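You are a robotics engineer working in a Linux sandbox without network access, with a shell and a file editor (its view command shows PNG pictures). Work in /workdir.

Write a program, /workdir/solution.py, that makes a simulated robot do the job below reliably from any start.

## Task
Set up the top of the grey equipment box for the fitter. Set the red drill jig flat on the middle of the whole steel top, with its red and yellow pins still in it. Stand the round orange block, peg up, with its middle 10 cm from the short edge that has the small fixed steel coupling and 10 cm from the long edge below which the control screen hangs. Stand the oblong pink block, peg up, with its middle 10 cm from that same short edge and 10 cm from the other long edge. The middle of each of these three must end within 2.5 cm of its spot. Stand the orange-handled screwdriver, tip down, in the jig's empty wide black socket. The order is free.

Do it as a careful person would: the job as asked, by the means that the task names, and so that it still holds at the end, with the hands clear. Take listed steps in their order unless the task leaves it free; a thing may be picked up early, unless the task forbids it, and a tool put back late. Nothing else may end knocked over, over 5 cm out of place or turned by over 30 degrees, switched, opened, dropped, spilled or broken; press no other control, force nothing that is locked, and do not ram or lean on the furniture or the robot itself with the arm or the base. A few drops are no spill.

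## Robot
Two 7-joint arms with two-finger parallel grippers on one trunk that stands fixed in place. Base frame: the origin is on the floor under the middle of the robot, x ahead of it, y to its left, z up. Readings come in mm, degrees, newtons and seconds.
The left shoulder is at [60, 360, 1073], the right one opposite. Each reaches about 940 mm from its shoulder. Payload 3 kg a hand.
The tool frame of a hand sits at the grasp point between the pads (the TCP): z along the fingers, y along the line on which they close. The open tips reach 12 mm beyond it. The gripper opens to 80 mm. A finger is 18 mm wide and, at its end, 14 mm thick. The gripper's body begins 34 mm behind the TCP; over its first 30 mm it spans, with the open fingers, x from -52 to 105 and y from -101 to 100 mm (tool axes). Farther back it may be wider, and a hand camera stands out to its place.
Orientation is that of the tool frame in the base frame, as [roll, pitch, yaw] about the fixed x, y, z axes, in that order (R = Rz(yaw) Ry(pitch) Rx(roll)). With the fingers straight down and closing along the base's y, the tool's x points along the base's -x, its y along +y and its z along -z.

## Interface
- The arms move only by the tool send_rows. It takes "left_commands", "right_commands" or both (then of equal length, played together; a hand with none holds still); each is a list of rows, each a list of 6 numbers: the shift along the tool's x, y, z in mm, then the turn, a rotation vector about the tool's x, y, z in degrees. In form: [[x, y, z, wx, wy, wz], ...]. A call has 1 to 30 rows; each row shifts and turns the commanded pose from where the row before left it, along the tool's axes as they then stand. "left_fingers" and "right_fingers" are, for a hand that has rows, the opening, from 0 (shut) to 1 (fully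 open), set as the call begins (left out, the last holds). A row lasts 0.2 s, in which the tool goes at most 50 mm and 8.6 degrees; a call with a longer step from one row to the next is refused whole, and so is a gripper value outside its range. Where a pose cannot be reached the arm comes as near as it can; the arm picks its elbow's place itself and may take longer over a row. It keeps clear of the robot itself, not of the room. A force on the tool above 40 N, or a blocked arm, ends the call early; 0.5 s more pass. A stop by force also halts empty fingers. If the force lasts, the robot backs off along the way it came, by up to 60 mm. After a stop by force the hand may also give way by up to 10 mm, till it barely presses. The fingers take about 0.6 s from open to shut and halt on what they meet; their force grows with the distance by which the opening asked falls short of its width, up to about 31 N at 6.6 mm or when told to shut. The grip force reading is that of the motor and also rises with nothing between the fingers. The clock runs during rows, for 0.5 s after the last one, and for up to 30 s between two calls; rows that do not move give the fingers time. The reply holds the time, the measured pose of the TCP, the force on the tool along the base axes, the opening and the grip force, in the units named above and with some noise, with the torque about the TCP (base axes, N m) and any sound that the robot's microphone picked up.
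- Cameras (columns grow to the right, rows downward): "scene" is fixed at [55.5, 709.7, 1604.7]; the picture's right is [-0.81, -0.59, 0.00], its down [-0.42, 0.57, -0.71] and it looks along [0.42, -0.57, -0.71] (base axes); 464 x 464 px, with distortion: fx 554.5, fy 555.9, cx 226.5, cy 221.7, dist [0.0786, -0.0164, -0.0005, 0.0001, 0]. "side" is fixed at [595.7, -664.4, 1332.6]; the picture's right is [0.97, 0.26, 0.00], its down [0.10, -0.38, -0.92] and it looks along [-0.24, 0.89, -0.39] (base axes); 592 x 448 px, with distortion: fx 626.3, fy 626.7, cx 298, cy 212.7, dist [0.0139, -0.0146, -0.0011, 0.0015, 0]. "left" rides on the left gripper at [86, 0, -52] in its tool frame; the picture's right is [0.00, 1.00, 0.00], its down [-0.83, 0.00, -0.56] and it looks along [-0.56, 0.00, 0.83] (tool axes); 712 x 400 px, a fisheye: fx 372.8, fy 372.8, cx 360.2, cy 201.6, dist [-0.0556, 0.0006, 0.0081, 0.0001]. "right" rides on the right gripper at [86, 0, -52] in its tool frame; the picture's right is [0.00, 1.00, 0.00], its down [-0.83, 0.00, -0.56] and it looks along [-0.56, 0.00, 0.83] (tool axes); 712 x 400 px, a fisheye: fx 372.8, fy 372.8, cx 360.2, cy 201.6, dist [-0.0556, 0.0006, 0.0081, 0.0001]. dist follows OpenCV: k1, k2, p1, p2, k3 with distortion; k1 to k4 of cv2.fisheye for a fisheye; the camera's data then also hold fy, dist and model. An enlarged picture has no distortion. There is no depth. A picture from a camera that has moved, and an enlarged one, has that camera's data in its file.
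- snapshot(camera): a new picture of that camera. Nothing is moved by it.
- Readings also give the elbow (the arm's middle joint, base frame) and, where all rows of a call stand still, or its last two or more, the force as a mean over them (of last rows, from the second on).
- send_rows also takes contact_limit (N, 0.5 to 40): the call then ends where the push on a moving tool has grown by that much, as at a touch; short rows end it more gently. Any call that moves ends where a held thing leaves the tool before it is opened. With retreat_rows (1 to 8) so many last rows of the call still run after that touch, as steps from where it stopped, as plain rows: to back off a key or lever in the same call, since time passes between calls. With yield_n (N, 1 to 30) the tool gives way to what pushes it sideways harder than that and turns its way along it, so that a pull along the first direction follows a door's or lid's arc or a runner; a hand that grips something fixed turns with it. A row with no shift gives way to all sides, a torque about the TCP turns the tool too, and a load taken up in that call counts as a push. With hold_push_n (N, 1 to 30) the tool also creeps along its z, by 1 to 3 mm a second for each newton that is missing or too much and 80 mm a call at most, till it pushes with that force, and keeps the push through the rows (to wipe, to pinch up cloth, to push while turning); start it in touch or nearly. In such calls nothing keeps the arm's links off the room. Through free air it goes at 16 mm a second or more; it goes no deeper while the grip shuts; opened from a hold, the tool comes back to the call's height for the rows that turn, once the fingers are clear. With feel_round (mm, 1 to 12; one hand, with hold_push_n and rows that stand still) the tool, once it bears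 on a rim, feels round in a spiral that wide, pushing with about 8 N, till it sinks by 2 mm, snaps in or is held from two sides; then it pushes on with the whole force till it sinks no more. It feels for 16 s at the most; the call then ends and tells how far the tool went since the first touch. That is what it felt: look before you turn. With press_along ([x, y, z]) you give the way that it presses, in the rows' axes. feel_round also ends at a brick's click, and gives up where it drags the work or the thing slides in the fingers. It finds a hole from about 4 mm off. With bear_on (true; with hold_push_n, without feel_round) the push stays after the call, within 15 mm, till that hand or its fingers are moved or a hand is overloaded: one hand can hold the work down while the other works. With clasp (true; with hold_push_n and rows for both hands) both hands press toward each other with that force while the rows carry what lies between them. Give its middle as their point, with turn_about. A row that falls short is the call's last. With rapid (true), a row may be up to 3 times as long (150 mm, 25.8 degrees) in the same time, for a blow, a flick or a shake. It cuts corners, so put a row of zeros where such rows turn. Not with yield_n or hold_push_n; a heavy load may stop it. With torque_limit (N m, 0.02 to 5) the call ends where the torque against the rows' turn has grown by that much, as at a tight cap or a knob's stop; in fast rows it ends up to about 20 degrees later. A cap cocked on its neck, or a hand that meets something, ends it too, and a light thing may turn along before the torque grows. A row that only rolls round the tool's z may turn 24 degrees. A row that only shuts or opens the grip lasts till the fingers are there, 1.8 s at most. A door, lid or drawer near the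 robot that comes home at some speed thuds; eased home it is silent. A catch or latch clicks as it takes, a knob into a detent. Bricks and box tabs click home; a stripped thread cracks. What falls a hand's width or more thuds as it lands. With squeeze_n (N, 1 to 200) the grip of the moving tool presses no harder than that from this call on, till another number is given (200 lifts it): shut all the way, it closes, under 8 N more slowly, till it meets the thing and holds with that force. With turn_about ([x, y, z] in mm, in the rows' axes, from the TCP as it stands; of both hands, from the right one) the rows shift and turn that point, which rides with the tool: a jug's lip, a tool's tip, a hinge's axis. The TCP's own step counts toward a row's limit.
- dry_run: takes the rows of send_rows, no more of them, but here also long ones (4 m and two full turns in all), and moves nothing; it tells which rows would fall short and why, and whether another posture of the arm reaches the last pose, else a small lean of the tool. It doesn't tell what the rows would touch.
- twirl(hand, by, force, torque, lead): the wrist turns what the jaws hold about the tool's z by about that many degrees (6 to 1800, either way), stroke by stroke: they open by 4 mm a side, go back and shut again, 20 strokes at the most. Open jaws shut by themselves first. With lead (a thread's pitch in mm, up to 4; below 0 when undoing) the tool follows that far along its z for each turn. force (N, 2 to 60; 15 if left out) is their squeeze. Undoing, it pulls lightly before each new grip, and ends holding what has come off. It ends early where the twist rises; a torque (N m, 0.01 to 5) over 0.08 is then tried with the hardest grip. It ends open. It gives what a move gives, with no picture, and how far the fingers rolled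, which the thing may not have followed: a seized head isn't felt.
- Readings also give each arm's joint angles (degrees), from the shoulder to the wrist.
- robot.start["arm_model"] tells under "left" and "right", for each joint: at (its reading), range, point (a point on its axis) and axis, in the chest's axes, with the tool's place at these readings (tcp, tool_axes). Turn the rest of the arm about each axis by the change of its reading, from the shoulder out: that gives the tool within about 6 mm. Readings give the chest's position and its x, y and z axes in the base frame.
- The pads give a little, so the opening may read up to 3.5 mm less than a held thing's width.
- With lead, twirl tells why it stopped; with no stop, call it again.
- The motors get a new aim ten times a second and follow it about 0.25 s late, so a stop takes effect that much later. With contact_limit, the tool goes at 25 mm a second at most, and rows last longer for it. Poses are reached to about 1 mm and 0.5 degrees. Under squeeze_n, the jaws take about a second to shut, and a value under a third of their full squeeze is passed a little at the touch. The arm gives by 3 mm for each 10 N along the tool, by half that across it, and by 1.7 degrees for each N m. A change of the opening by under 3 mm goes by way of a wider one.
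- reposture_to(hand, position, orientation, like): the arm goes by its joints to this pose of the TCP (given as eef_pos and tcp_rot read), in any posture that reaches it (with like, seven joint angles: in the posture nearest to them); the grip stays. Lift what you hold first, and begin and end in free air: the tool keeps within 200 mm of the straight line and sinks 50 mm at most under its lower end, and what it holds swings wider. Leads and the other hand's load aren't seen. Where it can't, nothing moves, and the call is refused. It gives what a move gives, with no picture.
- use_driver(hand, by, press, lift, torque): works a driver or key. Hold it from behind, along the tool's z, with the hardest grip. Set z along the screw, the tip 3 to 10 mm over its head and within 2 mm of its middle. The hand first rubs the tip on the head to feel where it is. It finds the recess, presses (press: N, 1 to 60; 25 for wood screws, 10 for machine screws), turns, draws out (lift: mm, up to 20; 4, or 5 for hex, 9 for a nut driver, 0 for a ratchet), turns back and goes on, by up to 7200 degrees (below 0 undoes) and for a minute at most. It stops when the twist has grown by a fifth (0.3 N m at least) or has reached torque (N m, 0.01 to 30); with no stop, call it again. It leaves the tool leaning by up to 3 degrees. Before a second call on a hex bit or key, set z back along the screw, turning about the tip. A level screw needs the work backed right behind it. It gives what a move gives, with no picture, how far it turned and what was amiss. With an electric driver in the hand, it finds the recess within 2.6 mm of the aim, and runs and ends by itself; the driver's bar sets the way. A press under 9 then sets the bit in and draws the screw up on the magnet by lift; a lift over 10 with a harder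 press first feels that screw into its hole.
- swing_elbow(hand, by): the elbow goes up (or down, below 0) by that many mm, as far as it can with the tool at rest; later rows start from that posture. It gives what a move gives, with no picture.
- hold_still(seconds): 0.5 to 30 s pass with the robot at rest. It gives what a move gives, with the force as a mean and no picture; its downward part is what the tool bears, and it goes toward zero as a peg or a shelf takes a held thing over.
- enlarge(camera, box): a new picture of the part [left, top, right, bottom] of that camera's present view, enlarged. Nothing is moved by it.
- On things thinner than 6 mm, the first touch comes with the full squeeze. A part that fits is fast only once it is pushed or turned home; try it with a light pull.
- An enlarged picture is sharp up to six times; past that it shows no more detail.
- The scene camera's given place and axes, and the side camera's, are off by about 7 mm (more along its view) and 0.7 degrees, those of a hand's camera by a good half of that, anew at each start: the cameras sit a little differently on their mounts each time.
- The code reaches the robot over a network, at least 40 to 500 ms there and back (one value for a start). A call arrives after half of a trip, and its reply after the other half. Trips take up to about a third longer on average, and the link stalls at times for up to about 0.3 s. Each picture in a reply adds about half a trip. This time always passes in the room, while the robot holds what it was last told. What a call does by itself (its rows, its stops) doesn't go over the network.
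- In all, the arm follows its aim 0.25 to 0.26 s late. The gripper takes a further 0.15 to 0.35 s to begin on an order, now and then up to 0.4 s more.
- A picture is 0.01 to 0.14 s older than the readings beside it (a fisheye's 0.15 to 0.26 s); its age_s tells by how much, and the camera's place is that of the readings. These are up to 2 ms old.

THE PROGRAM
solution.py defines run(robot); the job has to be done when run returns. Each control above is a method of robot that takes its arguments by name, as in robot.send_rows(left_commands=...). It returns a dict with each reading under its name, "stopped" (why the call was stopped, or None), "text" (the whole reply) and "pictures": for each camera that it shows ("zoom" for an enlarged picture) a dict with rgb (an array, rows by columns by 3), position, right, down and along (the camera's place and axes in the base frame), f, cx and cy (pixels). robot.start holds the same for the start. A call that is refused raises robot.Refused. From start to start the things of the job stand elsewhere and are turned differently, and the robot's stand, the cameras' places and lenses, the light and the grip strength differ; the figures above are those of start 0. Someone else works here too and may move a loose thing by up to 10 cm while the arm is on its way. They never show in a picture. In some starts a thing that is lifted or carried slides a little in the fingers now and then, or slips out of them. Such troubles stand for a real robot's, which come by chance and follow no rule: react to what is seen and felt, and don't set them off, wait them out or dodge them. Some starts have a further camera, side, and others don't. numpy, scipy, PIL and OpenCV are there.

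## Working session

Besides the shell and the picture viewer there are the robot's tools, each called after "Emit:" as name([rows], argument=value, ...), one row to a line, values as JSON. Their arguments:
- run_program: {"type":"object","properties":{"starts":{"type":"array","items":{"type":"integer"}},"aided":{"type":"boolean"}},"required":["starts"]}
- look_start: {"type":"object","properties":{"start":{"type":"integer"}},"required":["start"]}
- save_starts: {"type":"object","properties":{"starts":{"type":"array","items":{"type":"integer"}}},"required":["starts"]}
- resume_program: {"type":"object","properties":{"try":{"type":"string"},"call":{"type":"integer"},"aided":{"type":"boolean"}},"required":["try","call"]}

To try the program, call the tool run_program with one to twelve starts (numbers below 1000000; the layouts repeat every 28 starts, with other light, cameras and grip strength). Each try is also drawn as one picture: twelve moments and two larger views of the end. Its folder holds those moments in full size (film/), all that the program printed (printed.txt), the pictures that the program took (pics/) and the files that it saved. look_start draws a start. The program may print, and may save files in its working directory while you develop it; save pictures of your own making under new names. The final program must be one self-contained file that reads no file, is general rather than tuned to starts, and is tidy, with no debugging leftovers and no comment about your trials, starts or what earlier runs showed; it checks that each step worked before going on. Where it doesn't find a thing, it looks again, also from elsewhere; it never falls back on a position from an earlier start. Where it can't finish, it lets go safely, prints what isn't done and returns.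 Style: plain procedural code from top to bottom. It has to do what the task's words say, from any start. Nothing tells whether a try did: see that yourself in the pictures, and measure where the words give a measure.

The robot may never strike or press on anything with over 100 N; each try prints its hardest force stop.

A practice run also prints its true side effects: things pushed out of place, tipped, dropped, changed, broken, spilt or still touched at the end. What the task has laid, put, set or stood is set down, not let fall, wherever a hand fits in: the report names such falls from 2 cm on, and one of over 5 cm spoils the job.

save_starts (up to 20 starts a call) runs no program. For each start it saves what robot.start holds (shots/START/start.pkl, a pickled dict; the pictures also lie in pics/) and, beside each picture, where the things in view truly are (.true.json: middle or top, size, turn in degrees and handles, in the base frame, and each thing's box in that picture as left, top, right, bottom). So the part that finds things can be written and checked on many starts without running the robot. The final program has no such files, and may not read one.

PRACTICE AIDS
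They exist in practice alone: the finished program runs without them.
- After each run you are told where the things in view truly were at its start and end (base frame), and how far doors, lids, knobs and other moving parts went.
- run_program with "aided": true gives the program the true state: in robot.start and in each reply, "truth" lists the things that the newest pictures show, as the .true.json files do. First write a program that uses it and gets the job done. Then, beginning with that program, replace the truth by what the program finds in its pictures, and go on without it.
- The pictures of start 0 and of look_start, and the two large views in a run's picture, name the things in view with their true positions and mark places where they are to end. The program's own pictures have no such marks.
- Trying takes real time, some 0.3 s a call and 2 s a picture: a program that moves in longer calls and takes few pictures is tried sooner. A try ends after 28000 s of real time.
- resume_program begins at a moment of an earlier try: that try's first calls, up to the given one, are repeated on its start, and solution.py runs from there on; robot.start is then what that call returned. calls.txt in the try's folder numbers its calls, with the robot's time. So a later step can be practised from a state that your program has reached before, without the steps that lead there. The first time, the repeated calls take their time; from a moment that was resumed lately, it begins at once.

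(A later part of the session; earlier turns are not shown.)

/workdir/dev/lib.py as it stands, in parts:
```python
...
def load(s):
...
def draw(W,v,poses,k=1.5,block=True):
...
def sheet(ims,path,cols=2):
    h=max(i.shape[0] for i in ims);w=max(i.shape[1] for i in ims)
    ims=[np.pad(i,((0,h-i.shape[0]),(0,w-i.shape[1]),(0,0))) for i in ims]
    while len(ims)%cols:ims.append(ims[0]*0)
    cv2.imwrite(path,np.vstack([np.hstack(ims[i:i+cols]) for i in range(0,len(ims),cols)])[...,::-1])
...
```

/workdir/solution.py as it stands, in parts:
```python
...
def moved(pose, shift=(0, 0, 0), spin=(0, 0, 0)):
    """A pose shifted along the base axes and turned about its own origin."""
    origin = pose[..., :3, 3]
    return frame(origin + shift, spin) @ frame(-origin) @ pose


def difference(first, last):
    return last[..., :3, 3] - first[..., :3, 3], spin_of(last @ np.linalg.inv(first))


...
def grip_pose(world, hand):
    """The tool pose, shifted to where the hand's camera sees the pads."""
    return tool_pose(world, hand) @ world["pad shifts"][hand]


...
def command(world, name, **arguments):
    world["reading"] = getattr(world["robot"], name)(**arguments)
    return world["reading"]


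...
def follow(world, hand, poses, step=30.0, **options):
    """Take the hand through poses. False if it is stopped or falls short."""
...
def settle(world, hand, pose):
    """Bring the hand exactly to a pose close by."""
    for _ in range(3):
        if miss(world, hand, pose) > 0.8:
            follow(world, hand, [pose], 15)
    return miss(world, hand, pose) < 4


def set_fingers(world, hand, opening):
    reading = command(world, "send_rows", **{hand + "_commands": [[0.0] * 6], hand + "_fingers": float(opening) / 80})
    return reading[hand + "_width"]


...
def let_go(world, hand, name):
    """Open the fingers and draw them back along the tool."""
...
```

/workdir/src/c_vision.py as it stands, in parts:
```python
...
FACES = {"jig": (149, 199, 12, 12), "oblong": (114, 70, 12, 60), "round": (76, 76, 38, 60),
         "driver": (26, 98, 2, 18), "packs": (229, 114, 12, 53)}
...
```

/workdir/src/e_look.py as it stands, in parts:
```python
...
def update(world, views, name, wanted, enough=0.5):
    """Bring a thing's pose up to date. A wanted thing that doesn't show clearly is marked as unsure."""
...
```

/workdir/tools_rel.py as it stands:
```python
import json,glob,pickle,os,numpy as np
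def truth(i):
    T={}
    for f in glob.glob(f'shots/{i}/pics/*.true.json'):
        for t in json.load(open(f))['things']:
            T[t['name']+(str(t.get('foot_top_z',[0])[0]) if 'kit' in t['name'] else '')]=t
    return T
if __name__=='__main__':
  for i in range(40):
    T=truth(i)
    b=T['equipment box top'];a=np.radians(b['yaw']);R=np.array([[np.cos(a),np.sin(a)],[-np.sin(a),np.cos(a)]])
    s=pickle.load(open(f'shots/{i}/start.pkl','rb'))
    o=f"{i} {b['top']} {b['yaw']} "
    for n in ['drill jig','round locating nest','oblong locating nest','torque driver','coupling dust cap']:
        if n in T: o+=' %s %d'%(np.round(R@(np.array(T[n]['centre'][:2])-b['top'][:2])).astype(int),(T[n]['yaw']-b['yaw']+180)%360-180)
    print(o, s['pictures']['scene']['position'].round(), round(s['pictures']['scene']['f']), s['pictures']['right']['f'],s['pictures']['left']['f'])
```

```bash
cd /workdir; cat > dev/show.py <<'E'
exec(open('dev/lib.py').read())
def loadlook(run,n):
    W,views,T=pickle.load(open(glob.glob(f'runs/{run}*/look{int(n):02d}.pkl')[0],'rb'))
    for v in views:v['image']=v['image'].astype(np.float32);v['blocked']=v['blocked'].astype(np.float32)
    return W,views,T
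if __name__=='__main__':
    ims=[]
    for a in sys.argv[2:]:
        W,views,T=loadlook(sys.argv[1],a.split(':')[0])
        for n in FACES:update(W,views,n,n=='driver')
        for i,v in enumerate(views):
            if ':' not in a or str(i) in a.split(':')[1]:ims.append(draw(W,v,W['poses'],min(800/v['image'].shape[1],520/v['image'].shape[0])))
    sheet(ims,'v/a.png')
E
python dev/show.py 008 23 24; cat runs/008_start5/calls.txt | sed -n '118,135p' | cut -c1-200
```

```text
118 208.5 s send_rows
119 210.2 s send_rows
120 211.2 s hold_still
121 211.3 s snapshot
122 216.3 s send_rows
123 217.4 s hold_still
124 217.4 s snapshot
125 217.6 s enlarge
126 217.7 s snapshot
127 217.8 s snapshot
128 217.9 s enlarge
129 218.0 s snapshot
130 218.1 s enlarge
131 222.3 s send_rows
132 223.4 s hold_still
133 223.5 s snapshot
134 223.6 s enlarge
135 223.7 s snapshot
```

View /workdir/v/a.png

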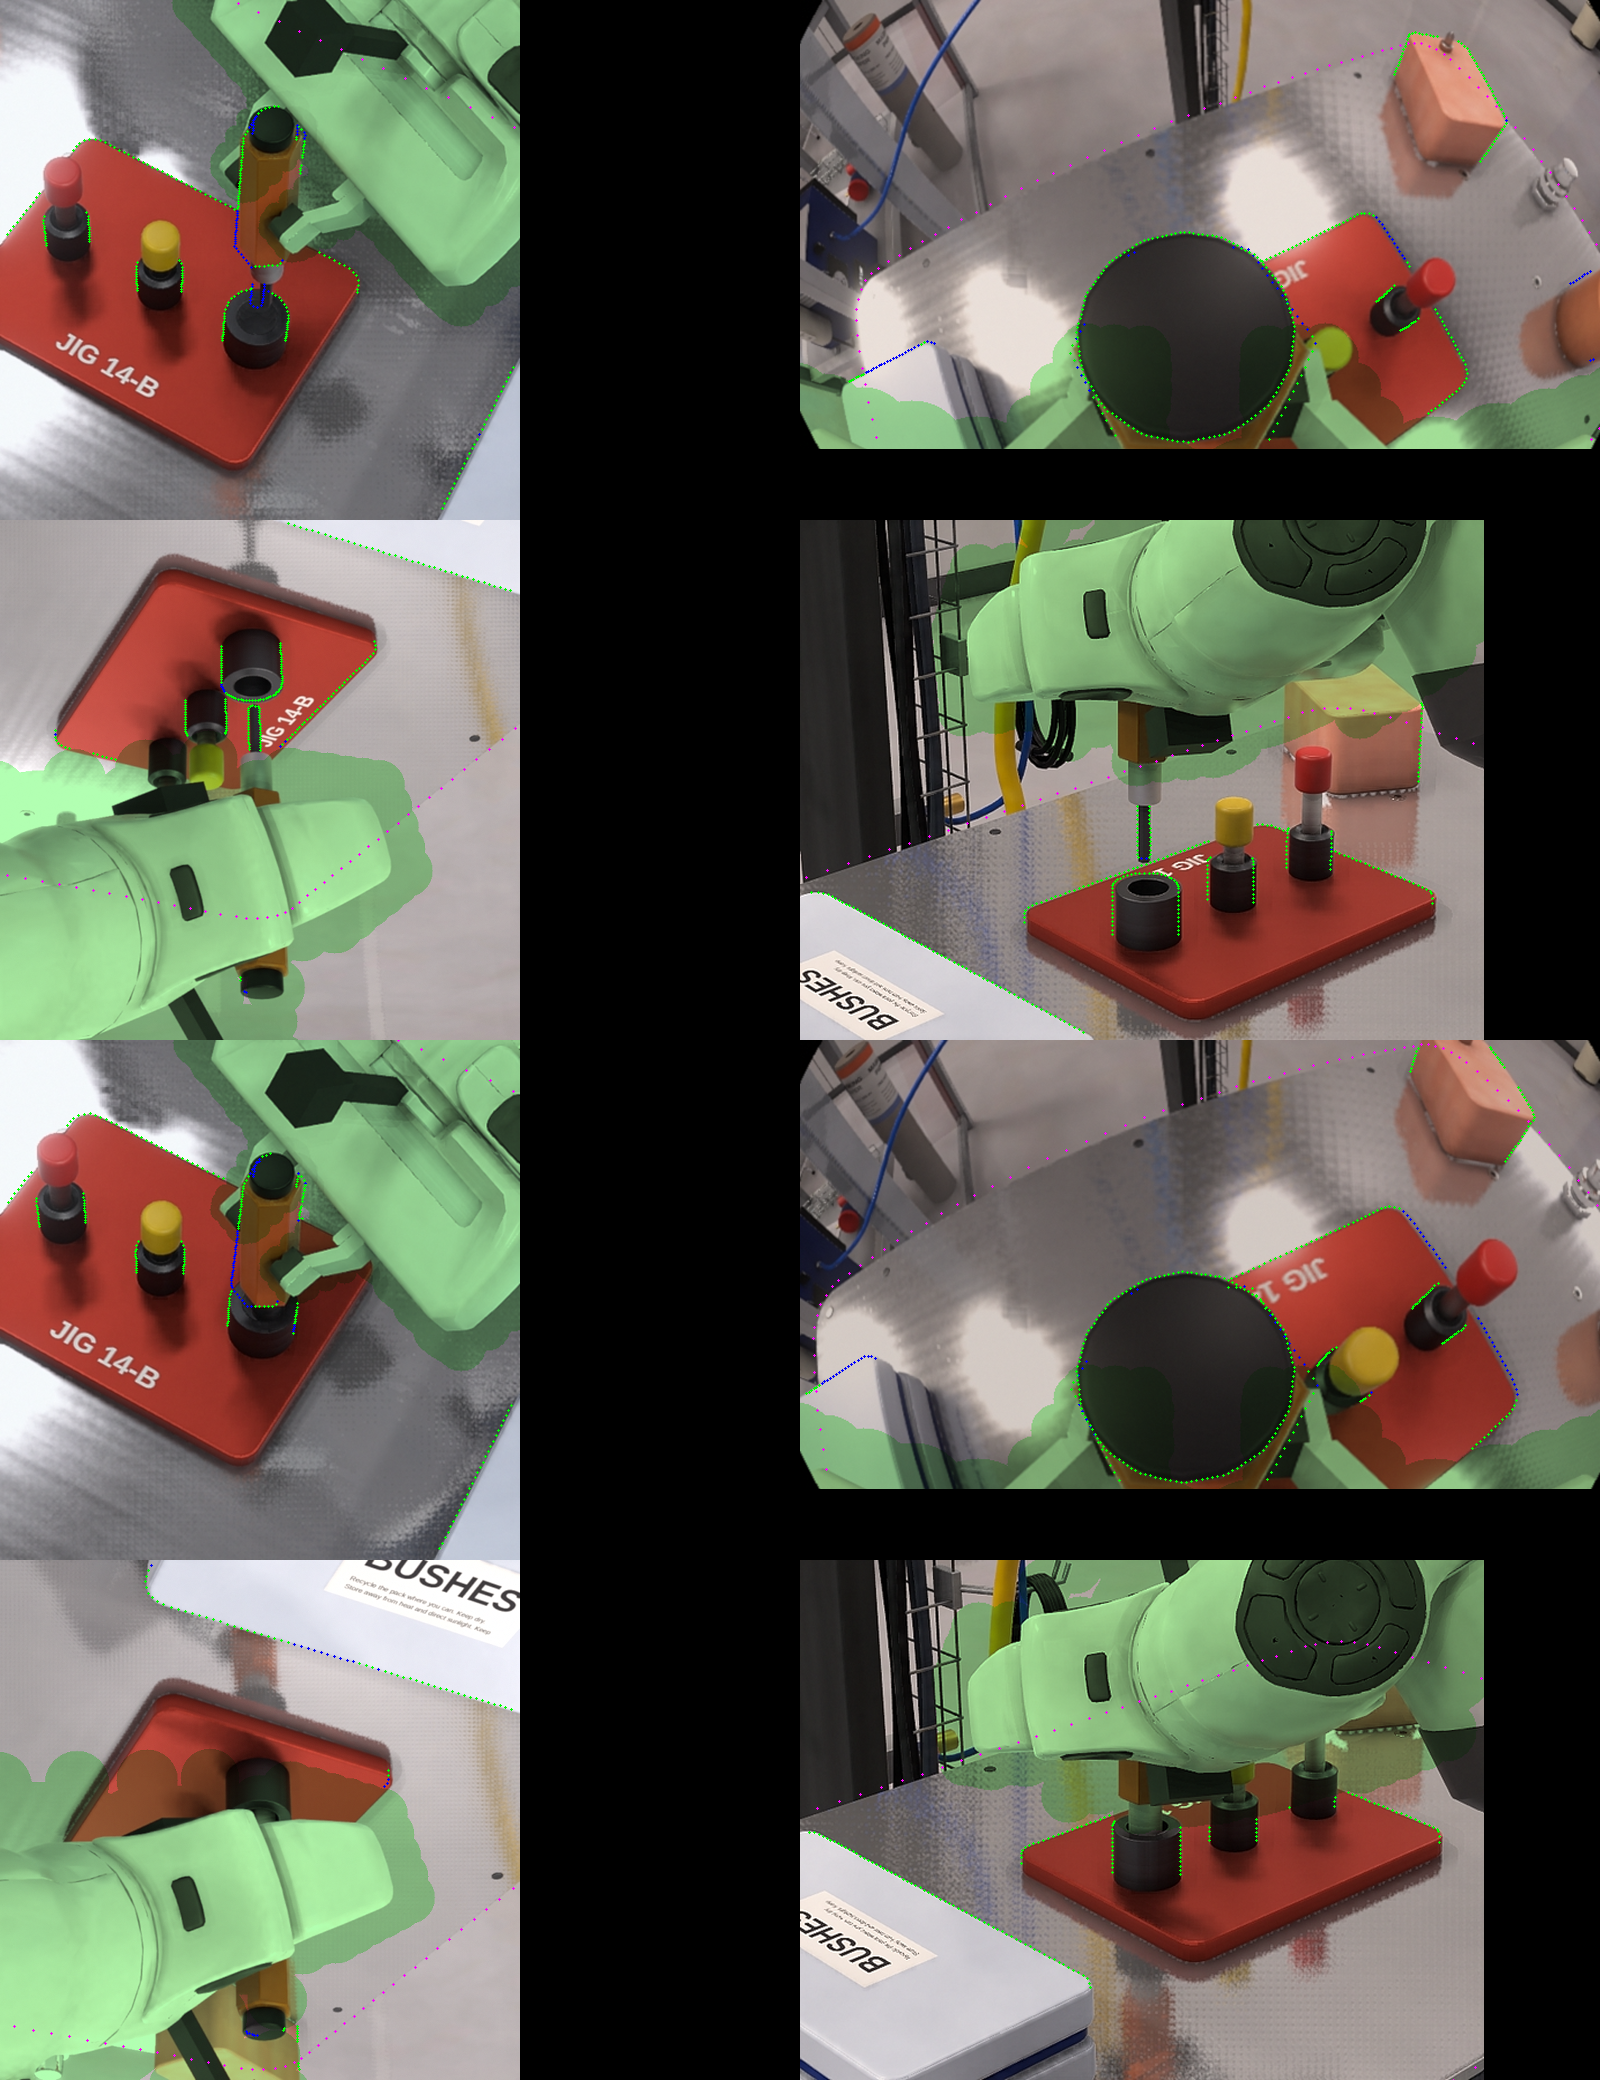

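View /workdir/runs/008_start5/film.png

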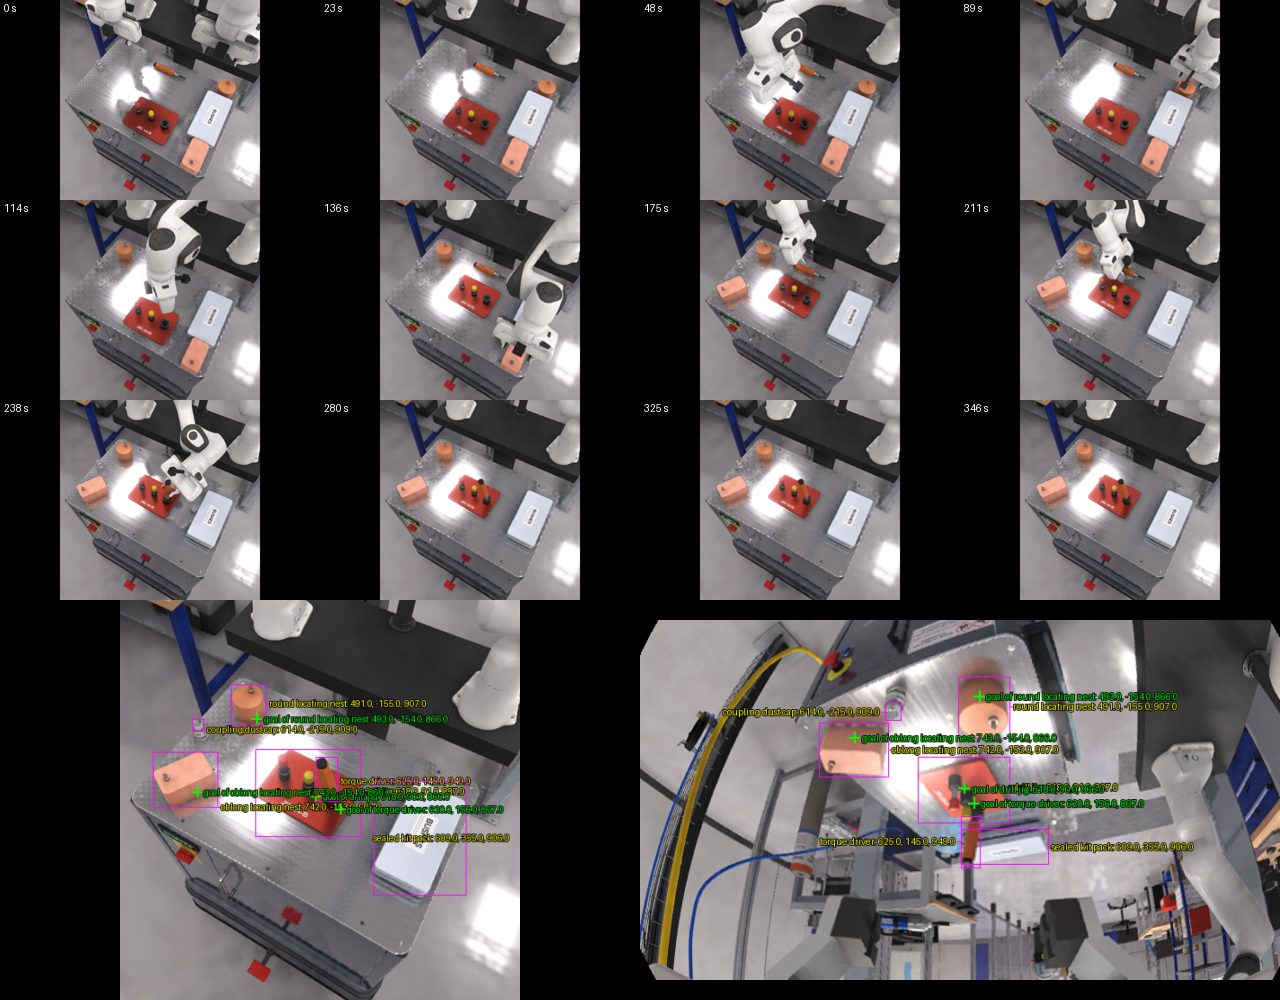

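```bash
cd /workdir; sed -n '139,160p' runs/008_start5/calls.txt | tr '\n' ';'; cat > dev/ex4.py <<'E'
def run(robot):
    import pickle
    W=pickle.load(open('/workdir/runs/008_start5/look23.pkl','rb'))[0];W['robot']=robot;W['reading']=robot.start;h='right'
    np.set_printoptions(precision=1,suppress=True,linewidth=200)
    def st(tag):
        r=command(W,'hold_still',seconds=0.5);t=[t for t in r['truth'] if t['name']=='torque driver']
        print(tag,np.array(r['right_eef_pos']),r['right_ft_force'],r['right_torque'],r['right_width'],[(x['centre'],x['tilt']) for x in t])
    st('hover');g=grip_pose(W,h);low=moved(g,[0,0,-47])
    follow(W,h,[low],5,contact_limit=4);settle(W,h,low);st('low')
    for d in([4,0],[-4,0],[0,4],[0,-4],[3,3],[-3,-3],[0,0]):
        p=moved(low,[*d,0]);follow(W,h,[p],5);settle(W,h,p)
        follow(W,h,[moved(p,[0,0,-17])],1.5,contact_limit=4);st(str(d)+' '+str(W['reading']['stopped'])[:60]+str(difference(low,grip_pose(W,h))[0]))
        if d!=[0,0]:follow(W,h,[moved(grip_pose(W,h),[0,0,low[2,3]-grip_pose(W,h)[2,3]])],4)
    for o in(30.5,32,35,38,42,48,56):
        set_fingers(W,h,o);robot.snapshot(camera='scene');st(f'open {o}')
    command(W,'hold_still',seconds=10);robot.snapshot(camera='scene');st('later')
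E
cat src/*.py dev/ex4.py > solution.py
```

```text
139 224.2 s enlarge;140 228.3 s send_rows;141 229.4 s hold_still;142 229.5 s snapshot;143 229.6 s enlarge;144 229.7 s snapshot;145 229.8 s snapshot;146 229.9 s enlarge;147 230.0 s snapshot;148 230.1 s enlarge;149 237.2 s send_rows;150 238.3 s hold_still;151 238.3 s snapshot;152 238.4 s enlarge;153 238.6 s snapshot;154 238.7 s snapshot;155 238.8 s enlarge;156 238.9 s snapshot;157 239.0 s enlarge;158 243.0 s send_rows;159 245.0 s send_rows;160 246.1 s send_rows;
```

Emit:
resume_program(try="008_start5", call=141, aided=true)

```text
start 5: the program ran to its end; ended at 307 s after 72 calls; force stops 0; side effects: torque driver is still touched; picture: runs/009_start5/film.png
truly, at the start (base frame, mm): drill jig middle [728.0, 140.0, 887.0], turned 0.0 degrees; equipment box top top [618.0, 40.0, 866.0], turned 0.0 degrees; round locating nest middle [444.0, 360.0, 907.0], turned 0.0 degrees; oblong locating nest middle [783.0, 365.0, 907.0], turned 1.0 degrees; torque driver middle [468.0, 90.0, 879.0], turned 0.0 degrees; jig's bush socket top [728.0, 205.0, 867.0], turned 0.0 degrees; coupling dust cap middle [614.0, -215.0, 909.0], turned 0.0 degrees; red locating pin middle [728.0, 75.0, 919.0], turned 0.0 degrees; sealed kit pack middle [609.0, 355.0, 906.0], turned 1.0 degrees; yellow locating pin middle [728.0, 140.0, 911.0], turned 0.0 degrees; sealed kit pack middle [607.0, 355.0, 879.0], turned 0.0 degrees; pendant stop button middle [375.0, -30.0, 803.0], slid to 0.0 (shut 0.0, open 5.0)
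truly, at the end (base frame, mm): drill jig middle [617.0, 92.0, 887.0], turned 0.0 degrees; equipment box top top [618.0, 40.0, 866.0], turned 0.0 degrees; round locating nest middle [445.0, 375.0, 907.0], turned 2.0 degrees; oblong locating nest middle [742.0, -152.0, 907.0], turned -29.0 degrees; torque driver middle [615.0, 158.0, 957.0], turned 62.0 degrees; jig's bush socket top [617.0, 157.0, 867.0], turned 0.0 degrees; yellow locating pin middle [617.0, 92.0, 911.0], turned 0.0 degrees; red locating pin middle [617.0, 27.0, 919.0], turned 0.0 degrees; sealed kit pack middle [609.0, 355.0, 906.0], turned 1.0 degrees; sealed kit pack middle [607.0, 355.0, 879.0], turned 0.0 degrees; pendant power switch middle [375.0, 150.0, 795.0], turned to 90.0 degrees (shut 0.0, open 90.0); pendant stop button middle [375.0, -30.0, 803.0], slid to 0.0 (shut 0.0, open 5.0); coupling dust cap middle [614.0, -215.0, 909.0], turned 0.0 degrees; cordless control pendant middle [372.0, 60.0, 675.0], turned -90.0 degrees
truly, parts that move: pendant stop button slides from 0 (shut) to 5 (open) mm: 0 at the start, 0 to 0 on the way, 0 at the end; pendant power switch turns from 0 (shut) to 90 (open) degrees: 90 at the start, 90 to 90 on the way, 90 at the end; equipment box isolator turns from 0 (shut) to 90 (open) degrees: 90 at the start, 90 to 90 on the way, 90 at the end; equipment box door turns from 0 (shut) to 110 (open) degrees: 0 at the start, 0 to 0 on the way, 0 at the end
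hover [ 618.9  156.3 1032.7] [0.0, 0.0, -1.1] [0.01, -0.02, -0.02] 29.7 [([621.0, 156.0, 1007.0], 88)]
low [618.9 156.3 986. ] [-0.2, 0.6, -1.6] [-0.02, 0.01, -0.02] 29.7 [([621.0, 155.0, 960.0], 88)]
[4, 0] stopped in row 5 (right hand): the force on the tool changed[ 3.6  0.3 -1.6] [622.5 156.6 984.1] [-0.1, -0.4, 0.5] [-0.03, -0.01, 0.01] 29.7 [([624.0, 156.0, 958.0], 88)]
[-4, 0] stopped in row 10 (right hand): the force on the tool change[-3.7 -0.1 -9.1] [615.2 156.2 976.6] [1.2, -0.2, 1.1] [-0.03, -0.05, -0.02] 29.7 [([617.0, 155.0, 951.0], 88)]
[0, 4] stopped in row 5 (right hand): the force on the tool changed[-0.3  4.2 -2.1] [618.6 160.5 983.6] [0.2, 0.3, 0.1] [0.02, -0.03, 0.01] 29.7 [([621.0, 160.0, 958.0], 88)]
[0, -4] stopped in row 5 (right hand): the force on the tool changed[ 1.  -3.7 -1.9] [619.9 152.6 983.8] [-0.5, -0.7, 0.2] [-0.03, -0.02, 0.0] 29.7 [([622.0, 152.0, 958.0], 88)]
[3, 3] stopped in row 5 (right hand): the force on the tool changed[ 2.9  3.4 -1.8] [621.8 159.6 983.9] [-0.3, -0.6, -0.5] [-0.02, -0.02, 0.0] 29.7 [([624.0, 159.0, 958.0], 88)]
[-3, -3] stopped in row 4 (right hand): the force on the tool changed[-2.9 -2.7 -2. ] [616.  153.6 983.7] [-0.2, -0.2, 0.4] [0.01, 0.0, -0.02] 29.7 [([618.0, 153.0, 958.0], 88)]
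[0, 0] stopped in row 5 (right hand): the force on the tool changed[ 0.4  0.6 -1.8] [619.5 156.6 984. ] [0.7, -1.1, 0.6] [-0.03, -0.03, 0.0] 29.7 [([621.0, 156.0, 958.0], 88)]
open 30.5 [619.2 156.9 983.9] [0.4, -0.5, -0.6] [-0.01, 0.02, -0.02] 30.7 [([615.0, 159.0, 957.0], 96)]
open 32 [619.1 156.9 983.9] [-0.8, 0.3, 0.3] [-0.02, 0.01, -0.02] 31.6 [([615.0, 159.0, 957.0], 96)]
open 35 [619.  156.9 983.9] [0.2, -0.1, 0.4] [-0.02, -0.02, -0.01] 34.9 [([615.0, 159.0, 957.0], 96)]
open 38 [618.9 156.9 983.8] [0.3, 0.1, 0.7] [-0.01, -0.04, 0.07] 37.9 [([615.0, 159.0, 957.0], 96)]
open 42 [618.9 156.9 983.8] [-0.6, -0.3, 0.2] [-0.03, 0.0, -0.01] 41.8 [([615.0, 159.0, 957.0], 96)]
open 48 [618.8 156.9 983.9] [0.1, -0.6, -0.2] [0.02, 0.02, -0.01] 47.6 [([615.0, 158.0, 957.0], 96)]
open 56 [618.8 156.9 983.9] [-0.6, -0.1, 0.1] [-0.01, -0.03, 0.0] 55.7 [([615.0, 158.0, 957.0], 96)]
later [618.8 156.9 983.9] [0.0, 0.0, 0.5] [0.02, -0.01, 0.04] 55.7 [([615.0, 158.0, 957.0], 96)]
```

```bash
cd /workdir; python - <<'E'
s=open('dev/ex4.py').read()
s=s.replace("for d in([4,0],[-4,0],[0,4],[0,-4],[3,3],[-3,-3],[0,0]):","for d in([-4,0],):").replace("if d!=[0,0]:","if 0:")
s=s.replace("for o in(30.5,32,35,38,42,48,56):","for o in(30.5,33,38,54):")
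s+='''    let_go(W,h,'driver');robot.snapshot(camera='scene');st('gone')
    command(W,'hold_still',seconds=20);robot.snapshot(camera='scene');st('later')
'''
open('dev/ex4.py','w').write(s)
E
cat src/*.py dev/ex4.py > solution.py
```

```text
(no output)
```

Emit:
resume_program(try="008_start5", call=141, aided=true)

```text
start 5: the program ran to its end; ended at 290 s after 33 calls; force stops 0; side effects: none; picture: runs/010_start5/film.png
truly, at the start (base frame, mm): drill jig middle [728.0, 140.0, 887.0], turned 0.0 degrees; equipment box top top [618.0, 40.0, 866.0], turned 0.0 degrees; round locating nest middle [444.0, 360.0, 907.0], turned 0.0 degrees; oblong locating nest middle [783.0, 365.0, 907.0], turned 1.0 degrees; torque driver middle [468.0, 90.0, 879.0], turned 0.0 degrees; jig's bush socket top [728.0, 205.0, 867.0], turned 0.0 degrees; coupling dust cap middle [614.0, -215.0, 909.0], turned 0.0 degrees; red locating pin middle [728.0, 75.0, 919.0], turned 0.0 degrees; sealed kit pack middle [609.0, 355.0, 906.0], turned 1.0 degrees; yellow locating pin middle [728.0, 140.0, 911.0], turned 0.0 degrees; sealed kit pack middle [607.0, 355.0, 879.0], turned 0.0 degrees; pendant stop button middle [375.0, -30.0, 803.0], slid to 0.0 (shut 0.0, open 5.0)
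truly, at the end (base frame, mm): drill jig middle [617.0, 92.0, 887.0], turned -1.0 degrees; equipment box top top [618.0, 40.0, 866.0], turned 0.0 degrees; round locating nest middle [445.0, 375.0, 907.0], turned 2.0 degrees; oblong locating nest middle [742.0, -152.0, 907.0], turned -29.0 degrees; torque driver middle [630.0, 153.0, 949.0], turned 80.0 degrees; jig's bush socket top [618.0, 157.0, 867.0], turned -1.0 degrees; yellow locating pin middle [617.0, 92.0, 911.0], turned 0.0 degrees; red locating pin middle [617.0, 27.0, 919.0], turned 0.0 degrees; sealed kit pack middle [609.0, 355.0, 906.0], turned 1.0 degrees; sealed kit pack middle [607.0, 355.0, 879.0], turned 0.0 degrees; pendant power switch middle [375.0, 150.0, 795.0], turned to 90.0 degrees (shut 0.0, open 90.0); pendant stop button middle [375.0, -30.0, 803.0], slid to 0.0 (shut 0.0, open 5.0)
truly, parts that move: pendant stop button slides from 0 (shut) to 5 (open) mm: 0 at the start, 0 to 0 on the way, 0 at the end; pendant power switch turns from 0 (shut) to 90 (open) degrees: 90 at the start, 90 to 90 on the way, 90 at the end
hover [ 618.9  156.3 1032.7] [0.0, 0.0, -1.1] [0.01, -0.02, -0.02] 29.7 [([621.0, 156.0, 1007.0], 88)]
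low [619.  155.9 985.1] [-0.6, 0.0, -2.5] [0.04, 0.0, 0.02] 29.7 [([621.0, 155.0, 959.0], 88)]
[-4, 0] stopped in row 5 (right hand): the force on the tool changed[-4.4  0.1 -2.4] [613.6 156.1 983.6] [0.6, 0.1, 0.1] [0.0, -0.04, 0.0] 29.7 [([616.0, 155.0, 958.0], 88)]
open 30.5 [613.4 156.5 983.5] [0.2, 0.0, 0.0] [0.0, -0.01, 0.01] 30.6 [([630.0, 153.0, 949.0], 76)]
open 33 [613.4 156.5 983.5] [-0.5, 0.1, 0.2] [0.01, -0.01, -0.01] 32.6 [([630.0, 153.0, 949.0], 76)]
open 38 [613.4 156.5 983.5] [-1.0, 0.3, -0.4] [0.01, -0.04, 0.0] 37.5 [([630.0, 153.0, 949.0], 76)]
open 54 [613.4 156.5 983.5] [0.8, -0.1, 0.4] [0.0, 0.02, 0.01] 53.7 [([630.0, 153.0, 949.0], 76)]
later [613.4 156.5 983.5] [1.1, 0.3, 0.1] [0.02, 0.03, 0.01] 53.7 [([630.0, 153.0, 949.0], 76)]
gone [ 566.   180.2 1131.9] [-1.2, -0.1, 1.0] [0.01, 0.0, 0.03] 77.2 [([630.0, 153.0, 949.0], 76)]
later [ 566.   180.2 1132. ] [0.4, -0.4, -0.1] [0.01, 0.0, -0.01] 77.2 [([630.0, 153.0, 949.0], 76)]
```

```bash
cd /workdir; python - <<'E'
s=open('dev/ex4.py').read()
s=s.replace("for d in([-4,0],):","for d in([-2.3,0.3],):")
open('dev/ex4.py','w').write(s)
E
cat src/*.py dev/ex4.py > solution.py
```

```text
(no output)
```

Emit:
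resume_program(try="008_start5", call=141, aided=true)

```text
start 5: the program ran to its end; ended at 289 s after 31 calls; force stops 0; side effects: none; picture: runs/011_start5/film.png
truly, at the start (base frame, mm): drill jig middle [728.0, 140.0, 887.0], turned 0.0 degrees; equipment box top top [618.0, 40.0, 866.0], turned 0.0 degrees; round locating nest middle [444.0, 360.0, 907.0], turned 0.0 degrees; oblong locating nest middle [783.0, 365.0, 907.0], turned 1.0 degrees; torque driver middle [468.0, 90.0, 879.0], turned 0.0 degrees; jig's bush socket top [728.0, 205.0, 867.0], turned 0.0 degrees; coupling dust cap middle [614.0, -215.0, 909.0], turned 0.0 degrees; red locating pin middle [728.0, 75.0, 919.0], turned 0.0 degrees; sealed kit pack middle [609.0, 355.0, 906.0], turned 1.0 degrees; yellow locating pin middle [728.0, 140.0, 911.0], turned 0.0 degrees; sealed kit pack middle [607.0, 355.0, 879.0], turned 0.0 degrees; pendant stop button middle [375.0, -30.0, 803.0], slid to 0.0 (shut 0.0, open 5.0)
truly, at the end (base frame, mm): drill jig middle [617.0, 92.0, 887.0], turned -1.0 degrees; equipment box top top [618.0, 40.0, 866.0], turned 0.0 degrees; round locating nest middle [445.0, 375.0, 907.0], turned 2.0 degrees; oblong locating nest middle [742.0, -152.0, 907.0], turned -29.0 degrees; torque driver middle [629.0, 151.0, 949.0], turned 61.0 degrees; jig's bush socket top [618.0, 157.0, 867.0], turned -1.0 degrees; yellow locating pin middle [617.0, 92.0, 911.0], turned 0.0 degrees; red locating pin middle [617.0, 27.0, 919.0], turned 0.0 degrees; sealed kit pack middle [609.0, 355.0, 906.0], turned 1.0 degrees; sealed kit pack middle [607.0, 355.0, 879.0], turned 0.0 degrees; pendant power switch middle [375.0, 150.0, 795.0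], turned to 90.0 degrees (shut 0.0, open 90.0); pendant stop button middle [375.0, -30.0, 803.0], slid to 0.0 (shut 0.0, open 5.0)
truly, parts that move: pendant stop button slides from 0 (shut) to 5 (open) mm: 0 at the start, 0 to 0 on the way, 0 at the end; pendant power switch turns from 0 (shut) to 90 (open) degrees: 90 at the start, 90 to 90 on the way, 90 at the end
hover [ 618.9  156.3 1032.7] [0.0, 0.0, -1.1] [0.01, -0.02, -0.02] 29.7 [([621.0, 156.0, 1007.0], 88)]
low [619.  155.9 985.1] [-0.6, 0.0, -2.5] [0.04, 0.0, 0.02] 29.7 [([621.0, 155.0, 959.0], 88)]
[-2.3, 0.3] stopped in row 9 (right hand): the force on the tool changed[-2.6  0.9 -8.9] [616.2 157.2 976.8] [-0.1, -0.4, 0.4] [-0.03, -0.02, 0.0] 29.7 [([618.0, 156.0, 951.0], 88)]
open 30.5 [616.2 157.2 976.8] [0.1, 0.2, 0.2] [0.0, 0.01, -0.02] 30.8 [([629.0, 151.0, 949.0], 76)]
open 33 [616.2 157.2 976.8] [0.9, -1.2, -0.6] [0.0, 0.02, -0.01] 32.8 [([629.0, 151.0, 949.0], 76)]
open 38 [616.2 157.2 976.8] [-0.4, 0.3, -0.1] [-0.03, -0.01, -0.02] 37.7 [([629.0, 151.0, 949.0], 76)]
open 54 [616.2 157.2 976.8] [0.2, -0.6, 0.1] [0.01, 0.03, 0.0] 53.8 [([629.0, 151.0, 949.0], 76)]
later [616.2 157.2 976.8] [0.2, 0.4, -0.9] [0.0, -0.03, 0.02] 53.8 [([629.0, 151.0, 949.0], 76)]
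gone [ 568.9  181.1 1130.9] [-0.3, -0.9, 0.0] [-0.07, -0.02, -0.01] 77.8 [([629.0, 151.0, 949.0], 76)]
later [ 568.9  181.1 1130.9] [0.2, 0.1, -0.4] [-0.02, -0.03, -0.01] 77.8 [([629.0, 151.0, 949.0], 76)]
```

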